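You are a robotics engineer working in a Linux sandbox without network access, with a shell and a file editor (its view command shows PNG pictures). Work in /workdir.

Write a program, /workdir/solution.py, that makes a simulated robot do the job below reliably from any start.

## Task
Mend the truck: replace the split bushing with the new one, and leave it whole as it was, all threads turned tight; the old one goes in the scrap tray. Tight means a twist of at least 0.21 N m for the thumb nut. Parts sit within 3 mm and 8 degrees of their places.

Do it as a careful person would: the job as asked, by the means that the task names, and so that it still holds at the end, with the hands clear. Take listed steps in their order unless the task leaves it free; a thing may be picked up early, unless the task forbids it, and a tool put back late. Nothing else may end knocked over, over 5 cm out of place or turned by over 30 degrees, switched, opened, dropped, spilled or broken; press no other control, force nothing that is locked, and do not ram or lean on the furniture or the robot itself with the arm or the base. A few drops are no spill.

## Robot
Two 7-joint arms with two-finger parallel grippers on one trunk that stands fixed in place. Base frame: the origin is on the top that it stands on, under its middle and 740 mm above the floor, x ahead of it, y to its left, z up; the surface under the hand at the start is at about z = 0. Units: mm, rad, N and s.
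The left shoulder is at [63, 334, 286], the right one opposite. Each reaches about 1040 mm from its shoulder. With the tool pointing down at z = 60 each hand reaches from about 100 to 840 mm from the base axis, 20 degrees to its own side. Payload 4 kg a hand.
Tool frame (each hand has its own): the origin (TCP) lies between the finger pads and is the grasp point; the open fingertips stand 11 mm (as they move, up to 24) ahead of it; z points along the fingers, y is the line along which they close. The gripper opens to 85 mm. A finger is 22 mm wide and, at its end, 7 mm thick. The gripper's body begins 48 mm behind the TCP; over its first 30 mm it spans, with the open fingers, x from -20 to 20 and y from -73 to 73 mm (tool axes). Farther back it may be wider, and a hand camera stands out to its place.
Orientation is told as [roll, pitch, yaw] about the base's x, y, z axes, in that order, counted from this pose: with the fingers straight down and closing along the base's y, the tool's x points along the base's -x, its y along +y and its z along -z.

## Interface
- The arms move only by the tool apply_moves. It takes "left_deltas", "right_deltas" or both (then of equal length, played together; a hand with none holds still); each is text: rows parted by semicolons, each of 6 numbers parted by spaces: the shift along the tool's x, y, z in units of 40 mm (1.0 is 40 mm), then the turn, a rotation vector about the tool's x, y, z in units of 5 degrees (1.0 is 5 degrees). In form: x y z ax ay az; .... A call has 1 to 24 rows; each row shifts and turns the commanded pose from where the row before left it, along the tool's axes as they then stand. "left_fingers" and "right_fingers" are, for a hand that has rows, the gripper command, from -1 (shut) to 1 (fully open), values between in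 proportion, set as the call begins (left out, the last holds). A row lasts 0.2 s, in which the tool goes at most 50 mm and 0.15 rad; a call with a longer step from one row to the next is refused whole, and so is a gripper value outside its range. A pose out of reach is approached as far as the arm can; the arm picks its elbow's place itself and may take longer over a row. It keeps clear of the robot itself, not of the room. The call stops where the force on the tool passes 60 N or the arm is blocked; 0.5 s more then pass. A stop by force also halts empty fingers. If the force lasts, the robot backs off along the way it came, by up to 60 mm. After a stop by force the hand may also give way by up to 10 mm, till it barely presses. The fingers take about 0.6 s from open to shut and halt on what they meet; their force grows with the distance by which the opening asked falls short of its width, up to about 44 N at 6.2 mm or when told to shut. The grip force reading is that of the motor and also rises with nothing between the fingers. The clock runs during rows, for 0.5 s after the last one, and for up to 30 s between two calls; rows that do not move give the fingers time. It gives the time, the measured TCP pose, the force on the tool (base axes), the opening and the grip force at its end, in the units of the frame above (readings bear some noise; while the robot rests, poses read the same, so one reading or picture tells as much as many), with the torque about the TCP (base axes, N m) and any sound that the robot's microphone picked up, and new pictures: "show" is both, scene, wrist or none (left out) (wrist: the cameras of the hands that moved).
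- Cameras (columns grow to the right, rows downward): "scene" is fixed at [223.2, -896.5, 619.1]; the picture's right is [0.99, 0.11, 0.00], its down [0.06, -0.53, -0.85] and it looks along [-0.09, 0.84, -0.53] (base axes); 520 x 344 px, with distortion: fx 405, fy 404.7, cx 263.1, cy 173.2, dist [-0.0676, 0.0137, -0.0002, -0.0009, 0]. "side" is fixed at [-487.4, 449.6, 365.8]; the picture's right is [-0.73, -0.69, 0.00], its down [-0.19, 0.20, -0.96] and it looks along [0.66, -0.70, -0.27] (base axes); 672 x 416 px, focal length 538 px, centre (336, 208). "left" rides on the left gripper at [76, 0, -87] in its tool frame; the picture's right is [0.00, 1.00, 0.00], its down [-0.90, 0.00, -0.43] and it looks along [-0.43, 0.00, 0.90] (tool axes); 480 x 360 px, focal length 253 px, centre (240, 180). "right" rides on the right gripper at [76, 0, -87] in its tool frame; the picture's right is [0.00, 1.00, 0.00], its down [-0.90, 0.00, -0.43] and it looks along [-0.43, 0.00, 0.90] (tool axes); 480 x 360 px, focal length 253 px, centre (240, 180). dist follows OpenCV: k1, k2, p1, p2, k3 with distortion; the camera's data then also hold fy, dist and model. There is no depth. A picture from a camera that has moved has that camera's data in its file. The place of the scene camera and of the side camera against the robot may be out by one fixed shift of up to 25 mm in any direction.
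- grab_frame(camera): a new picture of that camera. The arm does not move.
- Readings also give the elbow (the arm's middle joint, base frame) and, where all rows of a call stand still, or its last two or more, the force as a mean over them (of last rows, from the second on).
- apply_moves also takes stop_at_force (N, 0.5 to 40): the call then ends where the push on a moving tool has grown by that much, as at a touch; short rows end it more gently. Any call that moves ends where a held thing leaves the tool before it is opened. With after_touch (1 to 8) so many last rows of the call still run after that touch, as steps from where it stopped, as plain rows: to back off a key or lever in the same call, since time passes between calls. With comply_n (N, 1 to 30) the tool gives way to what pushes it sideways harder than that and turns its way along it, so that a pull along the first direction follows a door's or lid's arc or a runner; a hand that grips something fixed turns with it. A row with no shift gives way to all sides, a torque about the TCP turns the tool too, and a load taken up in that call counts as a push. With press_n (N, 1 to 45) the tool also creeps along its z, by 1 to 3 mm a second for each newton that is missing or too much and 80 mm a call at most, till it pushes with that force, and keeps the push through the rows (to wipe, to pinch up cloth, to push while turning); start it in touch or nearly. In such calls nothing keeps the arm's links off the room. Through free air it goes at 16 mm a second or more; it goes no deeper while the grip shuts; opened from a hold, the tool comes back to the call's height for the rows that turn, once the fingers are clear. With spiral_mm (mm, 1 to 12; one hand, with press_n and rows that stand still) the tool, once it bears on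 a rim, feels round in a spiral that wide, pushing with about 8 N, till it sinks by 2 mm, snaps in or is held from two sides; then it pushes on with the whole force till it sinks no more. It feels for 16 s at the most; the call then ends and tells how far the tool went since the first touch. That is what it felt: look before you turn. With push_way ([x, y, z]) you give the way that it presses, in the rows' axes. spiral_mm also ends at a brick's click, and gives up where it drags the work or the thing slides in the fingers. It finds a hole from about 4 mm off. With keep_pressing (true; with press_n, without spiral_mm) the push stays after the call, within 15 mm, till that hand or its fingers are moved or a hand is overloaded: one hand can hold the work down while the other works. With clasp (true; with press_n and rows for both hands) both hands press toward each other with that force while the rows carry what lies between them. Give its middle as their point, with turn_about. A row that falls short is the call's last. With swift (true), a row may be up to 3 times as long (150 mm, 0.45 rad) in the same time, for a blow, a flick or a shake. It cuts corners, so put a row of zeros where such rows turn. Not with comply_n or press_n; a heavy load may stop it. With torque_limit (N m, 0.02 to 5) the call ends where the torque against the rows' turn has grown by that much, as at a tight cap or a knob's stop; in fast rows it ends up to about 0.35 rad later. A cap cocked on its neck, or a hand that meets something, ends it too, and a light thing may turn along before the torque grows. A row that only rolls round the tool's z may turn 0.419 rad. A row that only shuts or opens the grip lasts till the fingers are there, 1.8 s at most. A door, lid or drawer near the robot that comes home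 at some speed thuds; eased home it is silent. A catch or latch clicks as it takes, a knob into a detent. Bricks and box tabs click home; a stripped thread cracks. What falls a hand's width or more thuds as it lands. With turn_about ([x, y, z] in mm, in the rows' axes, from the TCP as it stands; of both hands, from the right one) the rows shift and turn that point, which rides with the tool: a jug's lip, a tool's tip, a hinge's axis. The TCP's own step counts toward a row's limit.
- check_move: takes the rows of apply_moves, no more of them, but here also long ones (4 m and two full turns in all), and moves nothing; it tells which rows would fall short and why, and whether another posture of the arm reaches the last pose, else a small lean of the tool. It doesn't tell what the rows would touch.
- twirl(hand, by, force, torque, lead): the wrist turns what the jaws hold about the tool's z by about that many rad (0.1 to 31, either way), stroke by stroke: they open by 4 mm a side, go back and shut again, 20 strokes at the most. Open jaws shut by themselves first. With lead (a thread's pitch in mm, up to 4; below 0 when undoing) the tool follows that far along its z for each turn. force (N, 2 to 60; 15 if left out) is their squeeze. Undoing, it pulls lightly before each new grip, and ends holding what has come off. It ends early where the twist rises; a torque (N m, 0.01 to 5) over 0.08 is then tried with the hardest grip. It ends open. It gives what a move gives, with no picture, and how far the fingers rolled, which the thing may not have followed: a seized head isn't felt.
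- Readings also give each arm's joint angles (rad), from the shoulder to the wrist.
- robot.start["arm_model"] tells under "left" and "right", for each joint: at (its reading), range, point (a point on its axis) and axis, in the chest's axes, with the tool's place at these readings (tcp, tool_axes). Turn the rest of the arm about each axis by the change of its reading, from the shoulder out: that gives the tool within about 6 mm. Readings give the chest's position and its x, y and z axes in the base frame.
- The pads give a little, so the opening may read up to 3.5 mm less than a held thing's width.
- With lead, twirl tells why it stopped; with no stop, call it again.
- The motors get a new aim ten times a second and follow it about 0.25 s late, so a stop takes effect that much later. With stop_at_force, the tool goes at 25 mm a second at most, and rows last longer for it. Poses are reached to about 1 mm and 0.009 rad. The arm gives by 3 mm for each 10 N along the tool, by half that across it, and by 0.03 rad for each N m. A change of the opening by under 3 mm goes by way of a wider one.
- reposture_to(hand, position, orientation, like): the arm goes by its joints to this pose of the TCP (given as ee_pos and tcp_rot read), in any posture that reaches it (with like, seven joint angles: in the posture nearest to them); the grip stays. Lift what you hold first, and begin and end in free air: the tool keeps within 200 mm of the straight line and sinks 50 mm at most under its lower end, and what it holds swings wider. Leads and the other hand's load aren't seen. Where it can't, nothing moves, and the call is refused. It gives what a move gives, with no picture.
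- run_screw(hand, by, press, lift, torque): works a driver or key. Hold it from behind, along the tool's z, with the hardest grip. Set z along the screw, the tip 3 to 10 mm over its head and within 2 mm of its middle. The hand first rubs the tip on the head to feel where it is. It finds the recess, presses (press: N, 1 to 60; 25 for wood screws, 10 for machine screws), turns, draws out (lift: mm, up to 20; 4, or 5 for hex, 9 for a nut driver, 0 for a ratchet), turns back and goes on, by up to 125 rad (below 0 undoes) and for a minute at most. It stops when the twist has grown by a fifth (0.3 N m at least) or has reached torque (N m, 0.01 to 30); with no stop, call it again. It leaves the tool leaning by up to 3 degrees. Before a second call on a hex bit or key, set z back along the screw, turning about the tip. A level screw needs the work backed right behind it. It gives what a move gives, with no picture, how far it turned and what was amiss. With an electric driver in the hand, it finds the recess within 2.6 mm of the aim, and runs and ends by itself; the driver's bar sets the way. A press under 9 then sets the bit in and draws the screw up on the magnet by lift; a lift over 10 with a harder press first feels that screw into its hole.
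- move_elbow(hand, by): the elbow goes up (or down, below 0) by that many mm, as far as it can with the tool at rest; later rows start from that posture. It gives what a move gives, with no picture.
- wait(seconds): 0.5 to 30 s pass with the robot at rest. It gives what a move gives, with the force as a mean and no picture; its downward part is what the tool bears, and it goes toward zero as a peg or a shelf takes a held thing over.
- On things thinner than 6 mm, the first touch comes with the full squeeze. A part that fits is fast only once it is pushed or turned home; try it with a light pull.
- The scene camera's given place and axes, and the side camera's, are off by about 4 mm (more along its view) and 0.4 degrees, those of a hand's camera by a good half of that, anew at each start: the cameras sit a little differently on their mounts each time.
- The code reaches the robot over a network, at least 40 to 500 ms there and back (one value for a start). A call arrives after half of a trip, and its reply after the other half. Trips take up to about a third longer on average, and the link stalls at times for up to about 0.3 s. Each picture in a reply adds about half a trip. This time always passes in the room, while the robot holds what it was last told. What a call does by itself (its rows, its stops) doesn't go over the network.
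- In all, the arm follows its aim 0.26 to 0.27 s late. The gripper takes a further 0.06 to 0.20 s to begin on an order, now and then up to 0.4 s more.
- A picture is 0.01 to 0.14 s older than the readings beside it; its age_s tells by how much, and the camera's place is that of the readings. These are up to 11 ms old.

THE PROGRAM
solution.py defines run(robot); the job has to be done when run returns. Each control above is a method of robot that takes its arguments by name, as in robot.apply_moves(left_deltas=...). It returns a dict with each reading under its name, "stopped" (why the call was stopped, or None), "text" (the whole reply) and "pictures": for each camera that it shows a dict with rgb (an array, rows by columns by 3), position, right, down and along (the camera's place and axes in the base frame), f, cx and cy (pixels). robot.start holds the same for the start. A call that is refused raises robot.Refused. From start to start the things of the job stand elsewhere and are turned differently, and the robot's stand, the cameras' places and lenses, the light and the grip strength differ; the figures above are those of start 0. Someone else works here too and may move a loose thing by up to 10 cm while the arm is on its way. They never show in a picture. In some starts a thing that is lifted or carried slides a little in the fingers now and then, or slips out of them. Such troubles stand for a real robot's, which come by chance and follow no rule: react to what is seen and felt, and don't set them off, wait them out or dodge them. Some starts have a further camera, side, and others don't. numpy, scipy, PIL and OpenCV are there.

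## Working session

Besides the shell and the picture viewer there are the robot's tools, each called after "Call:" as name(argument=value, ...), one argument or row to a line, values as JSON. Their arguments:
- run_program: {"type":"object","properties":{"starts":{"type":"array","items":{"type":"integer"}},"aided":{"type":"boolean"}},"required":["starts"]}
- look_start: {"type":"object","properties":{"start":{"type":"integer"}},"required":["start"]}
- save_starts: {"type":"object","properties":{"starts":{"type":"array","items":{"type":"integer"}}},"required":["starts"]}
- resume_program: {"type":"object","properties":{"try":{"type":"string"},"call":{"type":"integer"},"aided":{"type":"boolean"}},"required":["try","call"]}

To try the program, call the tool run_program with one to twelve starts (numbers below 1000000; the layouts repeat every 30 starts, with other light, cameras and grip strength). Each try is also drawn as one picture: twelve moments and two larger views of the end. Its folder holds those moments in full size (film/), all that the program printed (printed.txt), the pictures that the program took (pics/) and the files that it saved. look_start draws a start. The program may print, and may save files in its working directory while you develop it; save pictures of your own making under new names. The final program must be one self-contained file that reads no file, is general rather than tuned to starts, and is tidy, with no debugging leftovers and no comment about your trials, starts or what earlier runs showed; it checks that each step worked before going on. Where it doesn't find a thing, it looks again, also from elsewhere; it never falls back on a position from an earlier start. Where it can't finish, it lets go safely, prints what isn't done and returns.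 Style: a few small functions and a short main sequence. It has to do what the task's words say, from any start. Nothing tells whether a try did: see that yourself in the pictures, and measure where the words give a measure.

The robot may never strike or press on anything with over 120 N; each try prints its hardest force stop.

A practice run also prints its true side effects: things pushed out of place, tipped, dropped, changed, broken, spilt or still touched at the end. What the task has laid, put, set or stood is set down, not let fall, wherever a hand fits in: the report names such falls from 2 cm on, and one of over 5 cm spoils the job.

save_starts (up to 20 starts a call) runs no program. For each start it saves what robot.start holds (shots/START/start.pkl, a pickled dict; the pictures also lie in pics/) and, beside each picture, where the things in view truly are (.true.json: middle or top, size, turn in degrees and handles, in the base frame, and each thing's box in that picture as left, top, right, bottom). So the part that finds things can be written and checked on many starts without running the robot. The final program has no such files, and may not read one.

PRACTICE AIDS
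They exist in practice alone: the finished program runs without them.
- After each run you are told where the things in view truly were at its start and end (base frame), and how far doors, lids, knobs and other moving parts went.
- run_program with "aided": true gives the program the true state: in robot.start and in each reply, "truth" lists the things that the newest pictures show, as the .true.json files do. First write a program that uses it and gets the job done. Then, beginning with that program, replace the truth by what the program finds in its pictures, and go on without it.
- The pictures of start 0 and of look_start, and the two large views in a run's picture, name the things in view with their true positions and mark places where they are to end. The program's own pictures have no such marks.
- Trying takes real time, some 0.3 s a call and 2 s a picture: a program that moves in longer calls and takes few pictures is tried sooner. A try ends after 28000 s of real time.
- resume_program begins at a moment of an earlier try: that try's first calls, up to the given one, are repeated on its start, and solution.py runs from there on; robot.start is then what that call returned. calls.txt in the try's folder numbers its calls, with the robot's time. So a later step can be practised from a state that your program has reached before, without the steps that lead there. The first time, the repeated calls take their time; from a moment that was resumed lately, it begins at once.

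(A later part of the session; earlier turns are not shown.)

View /workdir/viz/scene0.png

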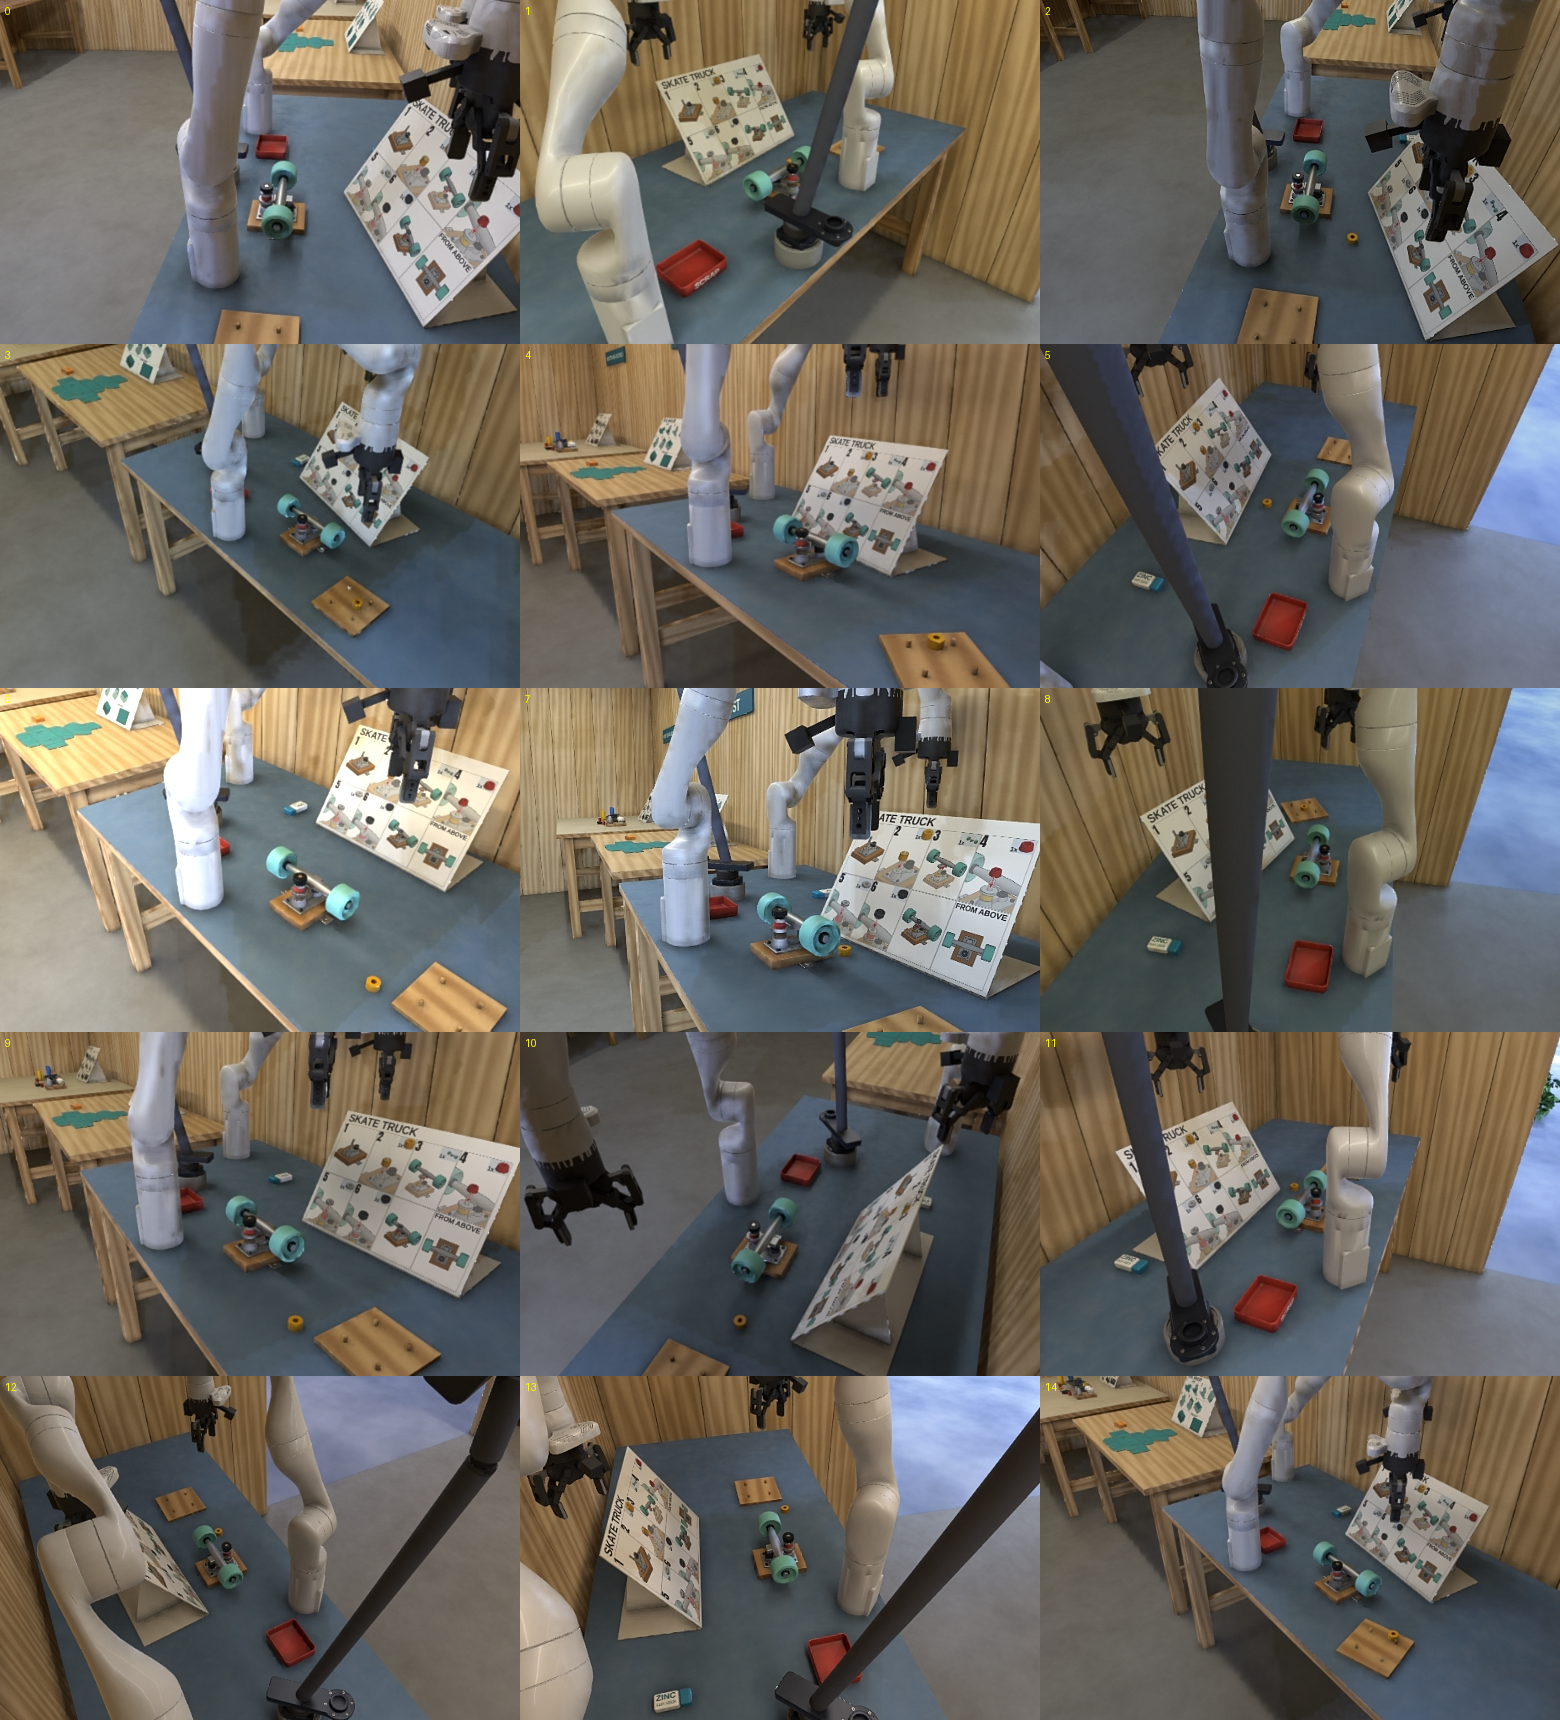

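View /workdir/viz/scene15.png

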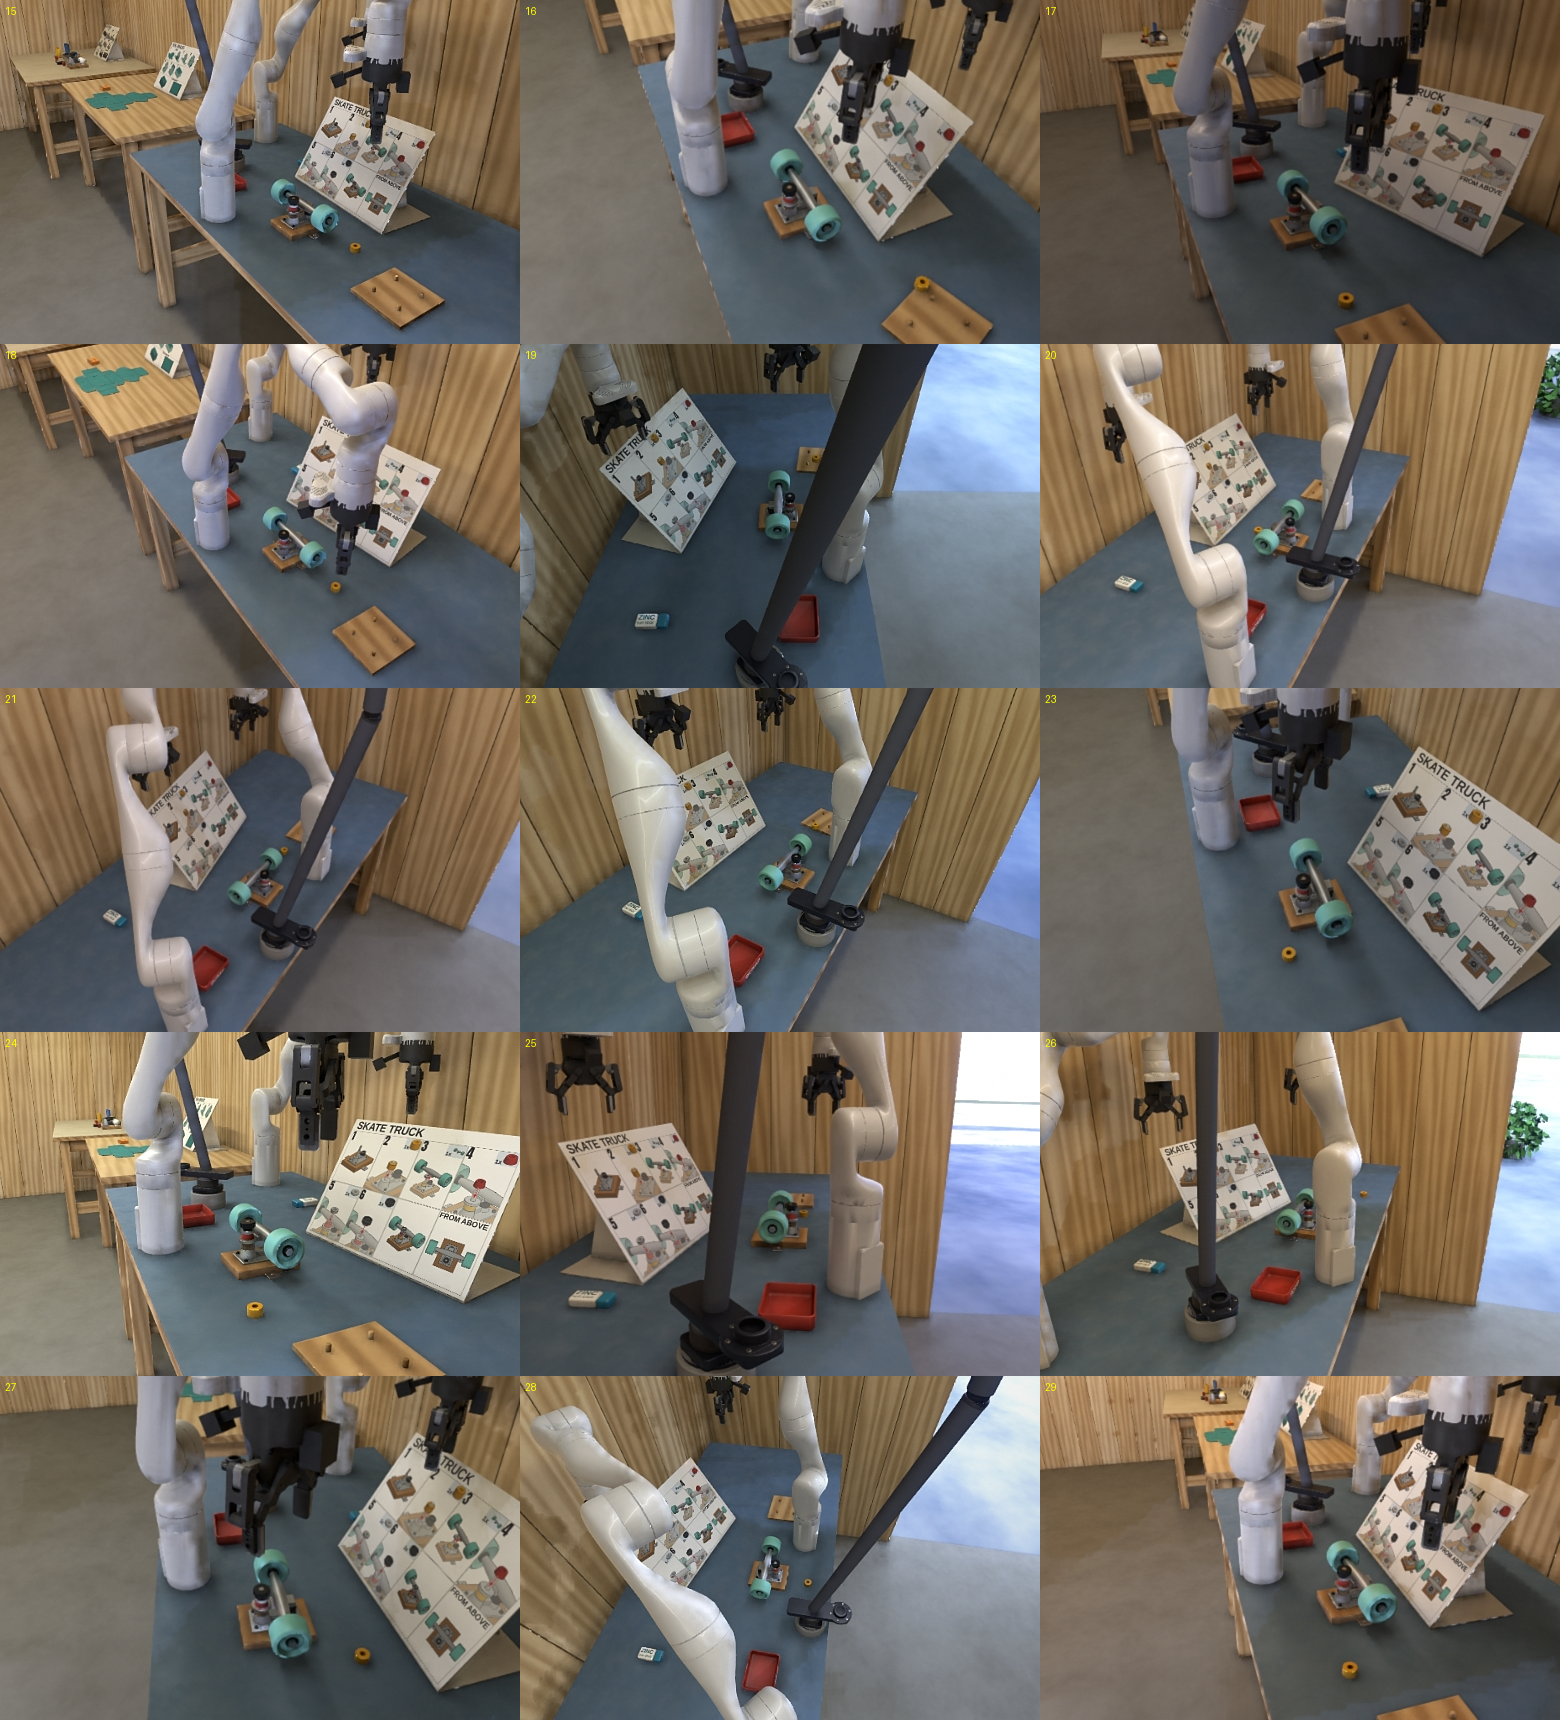

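```bash
mkdir -p /workdir/dev && cd /workdir && cat > dev/base.py <<'EOF'
import math, pickle, time
import cv2
import numpy as np
from scipy.spatial.transform import Rotation as Rot

DOWN = np.diag([-1.0, 1.0, -1.0])
CAM_AT = np.array([76.0, 0.0, -87.0])


def rpy(r):
    return Rot.from_euler("xyz", r).as_matrix() @ DOWN


def facing(yaw_deg, pitch_deg=0.0, roll_deg=0.0):
    return rpy(np.radians([roll_deg, pitch_deg, yaw_deg]))


class Hand:
    def __init__(self, robot, side):
        self.robot, self.side, self.last = robot, side, robot.start
        self.log = []

    def get(self, key):
        return np.array(self.last[f"{self.side}_{key}"], float)

    @property
    def pos(self):
        return self.get("ee_pos")

    @property
    def rot(self):
        return rpy(self.get("tcp_rot"))

    def rows(self, pos, rot, step=45.0, turn=0.14):
        p0, r0 = self.pos, self.rot
        rv = Rot.from_matrix(r0.T @ rot).as_rotvec()
        n = max(1, math.ceil(np.linalg.norm(pos - p0) / step), math.ceil(np.linalg.norm(rv) / turn))
        out = []
        for i in range(n):
            r = r0 @ Rot.from_rotvec(rv * i / n).as_matrix()
            out.append(np.r_[r.T @ (pos - p0) / n / 40.0, np.degrees(rv / n) / 5.0])
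        return out

    def play(self, rows, fingers=None, **kw):
        text = "; ".join(" ".join(f"{v:.5f}" for v in r) for r in rows)
        kw[f"{self.side}_deltas"] = text
        if fingers is not None:
            kw[f"{self.side}_fingers"] = float(fingers)
        self.last = self.robot.apply_moves(**kw)
        return self.last

    def go(self, pos, rot=None, step=45.0, **kw):
        pos = np.array(pos, float)
        rot = self.rot if rot is None else rot
        rows = self.rows(pos, rot, step)
        for i in range(0, len(rows), 24):
            r = self.play(rows[i:i + 24], **kw)
            if r["stopped"]:
                break
        err = self.pos - pos
        print(f"go {pos.round(1)} err {err.round(1)} rot {np.degrees(Rot.from_matrix(rot.T @ self.rot).as_rotvec()).round(2)} F {self.get('ft_force')} T {self.get('torque')} w {self.get('width')} q {self.get('joint angles')} stop {r['stopped']} t {r['time']}")
        return r

    def look(self):
        r = self.robot.grab_frame(camera=self.side)
        return r


def truth(reply):
    return {t["name"]: t for t in reply["truth"]}


def look_pose(eye, target):
    """Tool pose that sets the hand camera at eye, looking at target, picture level."""
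    along = np.array(target, float) - eye
    along /= np.linalg.norm(along)
    right = np.cross(along, [0, 0, 1.0]); right /= np.linalg.norm(right)
    down = np.cross(along, right)
    return right, down, along
EOF
cat > dev/e1.py <<'EOF'

def run(robot):
    print(robot.start.get("truth"))
    h = Hand(robot, "right")
    T = truth(robot.start)
    nut = np.array(T["thumb nut"]["centre"])
    r = h.go([nut[0], nut[1], 330], facing(45))
    print(r["text"])
    r = h.look()
    print(r.keys(), r["text"])
    h.go([nut[0] - 40, nut[1] - 40, 300], facing(45, -25), show="wrist")
    h.go([nut[0] + 40, nut[1] + 110, 260], facing(45, -25), show="wrist")
    h.go([nut[0] + 60, nut[1] + 200, 230], facing(45, -25), show="wrist")
    h.go([nut[0] + 120, nut[1] + 150, 230], facing(45, -25), show="wrist")
    h.go([nut[0], nut[1], 250], facing(45), show="wrist")
    h.go([nut[0], nut[1], 180], facing(45), show="wrist")
    h.go([nut[0], nut[1], 130], facing(45), show="wrist")
    h.go([nut[0], nut[1], 180], facing(45))
    h.go([nut[0]+50, nut[1]+50, 150], facing(45, 20), show="wrist")
    h.go([nut[0], nut[1], 180], facing(45))
    h.go([nut[0]-30, nut[1]-30, 140], facing(45, -20), show="wrist")
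    h.go([nut[0], nut[1], 180], facing(45))
    h.go([nut[0], nut[1], 150], facing(135), show="wrist")
    h.go([nut[0], nut[1], 150], facing(-45), show="wrist")
EOF
cat dev/base.py dev/e1.py > solution.py
```

```text
(no output)
```

Call:
run_program(
  starts=[6],
  aided=true,
)

```text
start 6: the program ran to its end; ended at 32 s after 16 calls; force stops 0; side effects: none; picture: runs/004_start6/film.png
truly, at the start (base frame, mm): new bushing middle [412.0, -555.0, 8.0], turned 170.0 degrees; wheel hanger middle [293.0, -344.0, 67.0], turned -45.0 degrees; cone bushing middle [276.0, -361.0, 67.0], turned -45.0 degrees; thick washer middle [276.0, -361.0, 76.0], turned -45.0 degrees; thumb nut middle [276.0, -361.0, 87.0], turned -45.0 degrees; split bushing middle [276.0, -361.0, 48.0], turned -45.0 degrees; truck scrap top [28.0, -141.0, 4.0], turned -45.0 degrees; leaflet middle [538.0, -54.0, 133.0], turned -46.0 degrees; peg board middle [537.0, -594.0, 11.0], turned -45.0 degrees; sun stick middle [262.0, 106.0, 9.0], turned -134.0 degrees
truly, at the end (base frame, mm): new bushing middle [412.0, -555.0, 8.0], turned 170.0 degrees; wheel hanger middle [293.0, -344.0, 67.0], turned -45.0 degrees; cone bushing middle [276.0, -361.0, 67.0], turned -45.0 degrees; thick washer middle [276.0, -361.0, 76.0], turned -45.0 degrees; thumb nut middle [276.0, -361.0, 87.0], turned -45.0 degrees; split bushing middle [276.0, -361.0, 48.0], turned -45.0 degrees; truck scrap top [28.0, -141.0, 4.0], turned -45.0 degrees; leaflet middle [538.0, -54.0, 133.0], turned -46.0 degrees; scrap tray middle [28.0, -141.0, 14.0], turned -45.0 degrees; peg board middle [537.0, -594.0, 11.0], turned -45.0 degrees; sun stick middle [262.0, 106.0, 9.0], turned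 -134.0 degrees
 0.8 -0.3] T [-0.04  0.01  0.05] w 85.3 q [ 0.703 -0.824  0.787  2.217  0.255  1.243 -2.412] stop None t 4.2
go [ 316. -251.  260.] err [ 1.3 -1.1 -0.4] rot [0.13 0.59 0.28] F [-0.8 -0.3 -0.3] T [-0.01  0.    0.04] w 85.3 q [ 0.902 -0.396  0.658  2.351  0.035  0.738 -2.621] stop None t 6.2
go [ 336. -161.  230.] err [ 1.3 -1.6  0.2] rot [-0.02  0.02 -0.29] F [-0.6  0.2 -0.5] T [ 0.01  0.02 -0.01] w 85.3 q [ 0.99  -0.154  0.536  2.363 -0.134  0.501 -2.69 ] stop None t 7.8
go [ 396. -211.  230.] err [-0.1  0.4  0.3] rot [-0.04 -0.27  0.28] F [0.4 0.3 0.3] T [ 0.04  0.04 -0.01] w 85.3 q [ 1.075 -0.045  0.962  2.272 -0.431  0.588 -2.143] stop None t 9.6
go [ 276. -361.  250.] err [-2.2  0.6  0. ] rot [ 0.17 -0.29  0.2 ] F [-0.2  0.3 -1. ] T [-0.02 -0.01  0.  ] w 85.3 q [ 0.789 -0.26   0.744  2.215  0.194  1.121 -2.506] stop None t 11.8
go [ 276. -361.  180.] err [-0.4  0.6 -0.9] rot [-0.17  0.4  -0.09] F [-0.9  0.  -0.2] T [-0.02  0.03  0.02] w 85.3 q [ 0.78  -0.059  0.899  2.374  0.07   0.813 -2.285] stop None t 13.2
go [ 276. -361.  130.] err [ 1.2 -0.6  1.7] rot [ 0.23 -0.12 -0.21] F [ 0.4 -0.3 -0.6] T [0.02 0.03 0.  ] w 85.3 q [ 0.681  0.134  0.934  2.473 -0.194  0.593 -1.944] stop None t 14.8
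go [ 276. -361.  180.] err [-0.7  0.9 -1.4] rot [-0.   -0.06 -0.09] F [ 0.  -0.1 -0.5] T [-0.03 -0.03  0.  ] w 85.3 q [ 0.799 -0.07   0.918  2.382  0.075  0.803 -2.29 ] stop None t 16.3
go [ 326. -311.  150.] err [ 1.3 -0.3  1.1] rot [0.05 0.4  0.18] F [ 0.1 -0.3  0.9] T [0.02 0.03 0.  ] w 85.3 q [ 0.867  0.445  0.806  2.082 -0.098  1.021 -2.365] stop None t 17.9
go [ 276. -361.  180.] err [-1.4 -1.1  0.7] rot [-0.23 -0.8  -0.04] F [-0.1  0.4 -0.7] T [ 0.01 -0.03  0.01] w 85.3 q [ 0.798 -0.087  0.929  2.382  0.079  0.808 -2.281] stop None t 19.6
go [ 246. -391.  140.] err [13.  12.9 17. ] rot [-0.28  8.88 -0.18] F [ 0.2 -0.6 -0.8] T [ 0.01  0.   -0.01] w 85.3 q [ 0.857 -0.216  1.243  2.529  0.04   0.611 -1.998] stop None t 21.0
go [ 276. -361.  180.] err [ 0.   0.1 -0.4] rot [ 0.52 -0.17  0.31] F [0.2 0.  0. ] T [0.04 0.01 0.01] w 85.3 q [ 0.817 -0.082  0.923  2.384  0.096  0.801 -2.325] stop None t 22.6
go [ 276. -361.  150.] err [-0.8 -1.2 -0.6] rot [-0.4  -0.4  -0.28] F [ 0.3 -0.3  0.3] T [-0.02 -0.01 -0.02] w 85.3 q [ 0.745  0.063  0.962  2.435 -0.079  0.682 -0.503] stop None t 25.9
go [ 276. -361.  150.] err [0.6 0.3 0.4] rot [-0.4  -0.17  0.09] F [-0.6 -0.4  0.3] T [-0.01 -0.01 -0.03] w 85.3 q [ 0.436  0.042  0.616  2.436 -0.044  0.663  2.569] stop None t 31.6
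```

```bash
cd /workdir; ls runs/004_start6 runs/004_start6/*/; cat runs/004_start6/printed.txt | cut -c1-600 | head -60; cat runs/004_start6/calls.txt | cut -c1-200
```

```text
runs/004_start6:
calls.txt
film
film.png
pics
printed.txt
solution.py

runs/004_start6/film/:
00_0s.png
01_7s.png
02_7s.png
03_12s.png
04_12s.png
05_18s.png
06_18s.png
07_26s.png
08_26s.png
09_32s.png
10_32s.png
11_32s.png

runs/004_start6/pics/:
000_left.json
000_left.png
000_right.json
000_right.png
000_scene.json
000_scene.png
000_side.json
000_side.png
002_right.json
002_right.png
003_right.json
003_right.png
004_right.json
004_right.png
006_right.json
006_right.png
007_right.json
007_right.png
008_right.json
008_right.png
010_right.json
010_right.png
011_right.json
011_right.png
013_right.json
013_right.png
016_right.json
016_right.png
018_right.json
018_right.png
020_right.json
020_right.png
[{'name': 'new bushing', 'centre': [412.0, -555.0, 8.0], 'size': [25.0, 24.0, 15.0], 'yaw': 170.0, 'tilt': 0, 'foot_top_z': [0.0, 15.0]}, {'name': 'wheel hanger', 'centre': [293.0, -344.0, 67.0], 'size': [222.0, 83.0, 66.0], 'yaw': -45.0, 'tilt': 0, 'foot_top_z': [34.0, 99.0]}, {'name': 'cone bushing', 'centre': [276.0, -361.0, 67.0], 'size': [25.0, 24.0, 12.0], 'yaw': -45.0, 'tilt': 0, 'foot_top_z': [61.0, 73.0]}, {'name': 'thick washer', 'centre': [276.0, -361.0, 76.0], 'size': [27.0, 26.0, 6.0], 'yaw': -45.0, 'tilt': 0, 'foot_top_z': [73.0, 79.0]}, {'name': 'thumb nut', 'centre': [276.0, -3
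go [ 276. -361.  330.] err [-0.4  1.7 -0.4] rot [ 0.29 -0.12 -0.21] F [-1.4  0.4 -0.6] T [ 0.05 -0.02 -0.02] w 85.3 q [ 0.796 -0.332  0.642  1.993  0.202  1.417 -2.564] stop None t 1.9
time: 1.9
left_ee_pos: [540.3, -56.9, 306.9]
left_tcp_rot: [0.0, 0.0, 0.0]
left_ft_force: [1.0, 0.2, -0.1]
left_torque: [0.01, 0.01, 0.01]
left_width: 85.0
left_gripper_force: 0.1
left_joint angles: [0.675, 0.812, -0.003, 0.627, 0.002, 1.703, 2.464]
left_elbow: [301.9, 141.8, 572.2]
right_ee_pos: [275.6, -359.3, 329.6]
right_tcp_rot: [-0.005, -0.002, 0.789]
right_ft_force: [-1.4, 0.4, -0.6]
right_torque: [0.05, -0.02, -0.02]
right_width: 85.3
right_gripper_force: 0.0
right_joint angles: [0.796, -0.332, 0.642, 1.993, 0.202, 1.417, -2.564]
right_elbow: [-29.2, -429.9, 683.3]
right joints allow a turn about the tool's z of: [0.698, -6.283]
chest position: [0.0, -0.0, 285.8]
chest axes: [[1.0, 0.0, 0.0], [0.0, 1.0, 0.0], [0.0, 0.0, 1.0]]
dict_keys(['stopped', 'text', 'taken', 'truth', 'pictures']) taken
go [ 236. -401.  300.] err [-0.3 -0.2 -0.4] rot [-0.32 -0.21  0.18] F [-0.3  0.8 -0.3] T [-0.04  0.01  0.05] w 85.3 q [ 0.703 -0.824  0.787  2.217  0.255  1.243 -2.412] stop None t 4.2
go [ 316. -251.  260.] err [ 1.3 -1.1 -0.4] rot [0.13 0.59 0.28] F [-0.8 -0.3 -0.3] T [-0.01  0.    0.04] w 85.3 q [ 0.902 -0.396  0.658  2.351  0.035  0.738 -2.621] stop None t 6.2
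go [ 336. -161.  230.] err [ 1.3 -1.6  0.2] rot [-0.02  0.02 -0.29] F [-0.6  0.2 -0.5] T [ 0.01  0.02 -0.01] w 85.3 q [ 0.99  -0.154  0.536  2.363 -0.134  0.501 -2.69 ] stop None t 7.8
go [ 396. -211.  230.] err [-0.1  0.4  0.3] rot [-0.04 -0.27  0.28] F [0.4 0.3 0.3] T [ 0.04  0.04 -0.01] w 85.3 q [ 1.075 -0.045  0.962  2.272 -0.431  0.588 -2.143] stop None t 9.6
go [ 276. -361.  250.] err [-2.2  0.6  0. ] rot [ 0.17 -0.29  0.2 ] F [-0.2  0.3 -1. ] T [-0.02 -0.01  0.  ] w 85.3 q [ 0.789 -0.26   0.744  2.215  0.194  1.121 -2.506] stop None t 11.8
go [ 276. -361.  180.] err [-0.4  0.6 -0.9] rot [-0.17  0.4  -0.09] F [-0.9  0.  -0.2] T [-0.02  0.03  0.02] w 85.3 q [ 0.78  -0.059  0.899  2.374  0.07   0.813 -2.285] stop None t 13.2
go [ 276. -361.  130.] err [ 1.2 -0.6  1.7] rot [ 0.23 -0.12 -0.21] F [ 0.4 -0.3 -0.6] T [0.02 0.03 0.  ] w 85.3 q [ 0.681  0.134  0.934  2.473 -0.194  0.593 -1.944] stop None t 14.8
go [ 276. -361.  180.] err [-0.7  0.9 -1.4] rot [-0.   -0.06 -0.09] F [ 0.  -0.1 -0.5] T [-0.03 -0.03  0.  ] w 85.3 q [ 0.799 -0.07   0.918  2.382  0.075  0.803 -2.29 ] stop None t 16.3
go [ 326. -311.  150.] err [ 1.3 -0.3  1.1] rot [0.05 0.4  0.18] F [ 0.1 -0.3  0.9] T [0.02 0.03 0.  ] w 85.3 q [ 0.867  0.445  0.806  2.082 -0.098  1.021 -2.365] stop None t 17.9
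go [ 276. -361.  180.] err [-1.4 -1.1  0.7] rot [-0.23 -0.8  -0.04] F [-0.1  0.4 -0.7] T [ 0.01 -0.03  0.01] w 85.3 q [ 0.798 -0.087  0.929  2.382  0.079  0.808 -2.281] stop None t 19.6
go [ 246. -391.  140.] err [13.  12.9 17. ] rot [-0.28  8.88 -0.18] F [ 0.2 -0.6 -0.8] T [ 0.01  0.   -0.01] w 85.3 q [ 0.857 -0.216  1.243  2.529  0.04   0.611 -1.998] stop None t 21.0
go [ 276. -361.  180.] err [ 0.   0.1 -0.4] rot [ 0.52 -0.17  0.31] F [0.2 0.  0. ] T [0.04 0.01 0.01] w 85.3 q [ 0.817 -0.082  0.923  2.384  0.096  0.801 -2.325] stop None t 22.6
go [ 276. -361.  150.] err [-0.8 -1.2 -0.6] rot [-0.4  -0.4  -0.28] F [ 0.3 -0.3  0.3] T [-0.02 -0.01 -0.02] w 85.3 q [ 0.745  0.063  0.962  2.435 -0.079  0.682 -0.503] stop None t 25.9
go [ 276. -361.  150.] err [0.6 0.3 0.4] rot [-0.4  -0.17  0.09] F [-0.6 -0.4  0.3] T [-0.01 -0.01 -0.03] w 85.3 q [ 0.436  0.042  0.616  2.436 -0.044  0.663  2.569] stop None t 31.6
1 1.9 s apply_moves
2 2.4 s grab_frame
3 4.2 s apply_moves
4 6.2 s apply_moves
5 7.8 s apply_moves
6 9.6 s apply_moves
7 11.8 s apply_moves
8 13.2 s apply_moves
9 14.8 s apply_moves
10 16.3 s apply_moves
11 17.9 s apply_moves
12 19.6 s apply_moves
13 21.0 s apply_moves
14 22.6 s apply_moves
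15 25.9 s apply_moves
16 31.6 s apply_moves
```

View /workdir/runs/004_start6/film.png

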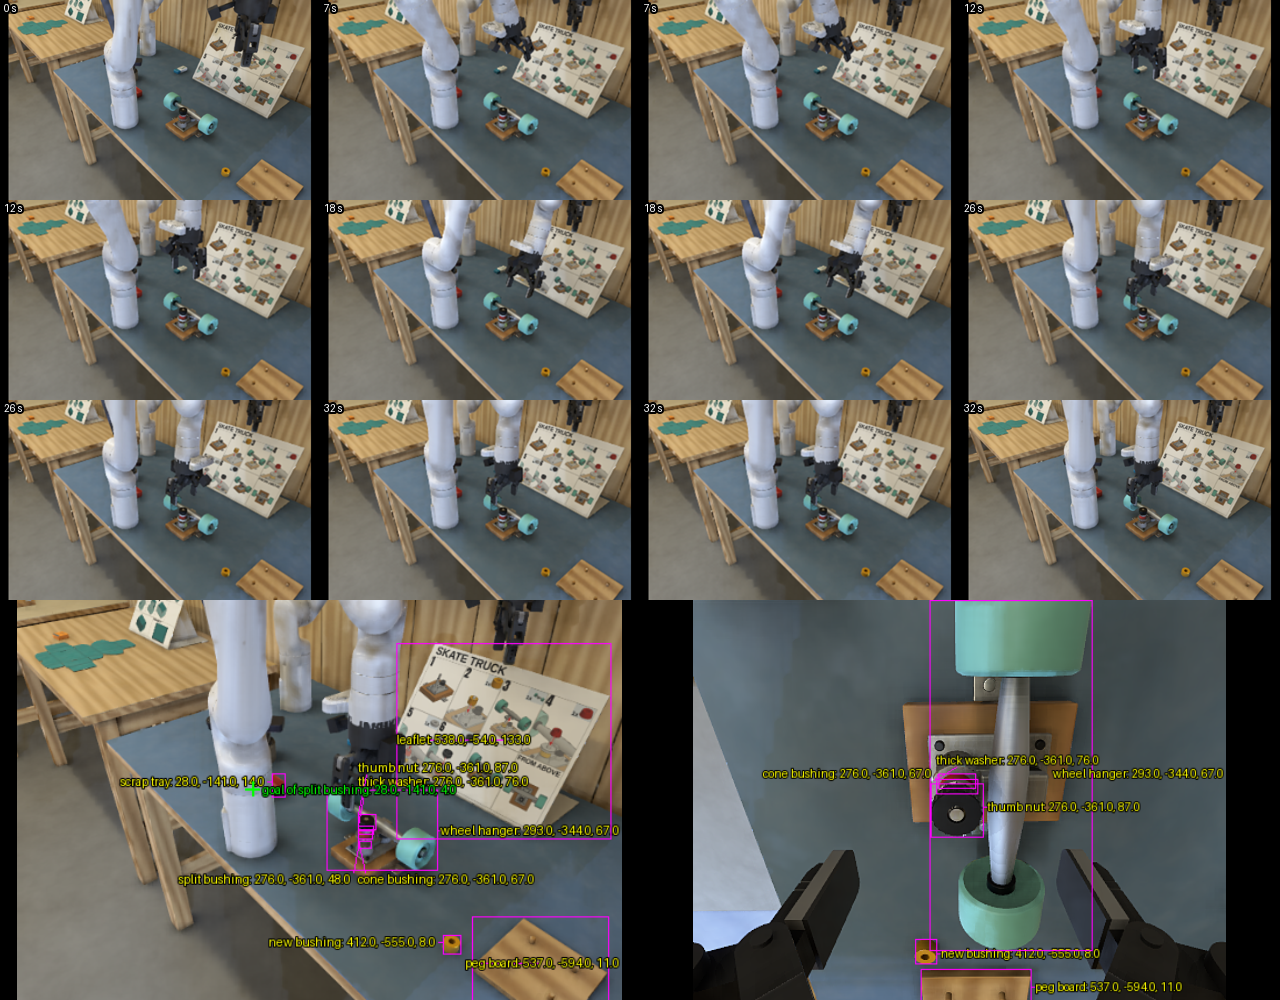

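```bash
cd /workdir; cat > dev/sheet.py <<'EOF'
import sys, glob, numpy as np
from PIL import Image, ImageDraw
def sheet(files, out, cols=3, scale=1.0, crop=None):
    ims=[]
    for f in files:
        im=Image.open(f).convert('RGB')
        if crop: im=im.crop(crop)
        im=im.resize((int(im.width*scale),int(im.height*scale)),Image.BICUBIC)
        ImageDraw.Draw(im).text((4,4),'/'.join(f.split('/')[-3::2]),fill=(255,255,0))
        ims.append(im)
    w=max(i.width for i in ims); h=max(i.height for i in ims)
    rows=(len(ims)+cols-1)//cols
    S=Image.new('RGB',(w*cols,h*rows))
    for k,im in enumerate(ims): S.paste(im,((k%cols)*w,(k//cols)*h))
    S.save(out)
if __name__=='__main__':
    out,cols,scale=sys.argv[1],int(sys.argv[2]),float(sys.argv[3])
    a=sys.argv[4:]
    crop=None
    if ',' in a[0]: crop=tuple(map(int,a[0].split(','))); a=a[1:]
    sheet(a,out,cols,scale,crop)
EOF
P=runs/004_start6/pics; python3 dev/sheet.py viz/a.png 2 1.7 $P/00{2,3,4,6,7,8}_right.png;  python3 dev/sheet.py viz/b.png 2 1.7 $P/0{10,11,13,16,18,20}_right.png
```

```text
(no output)
```

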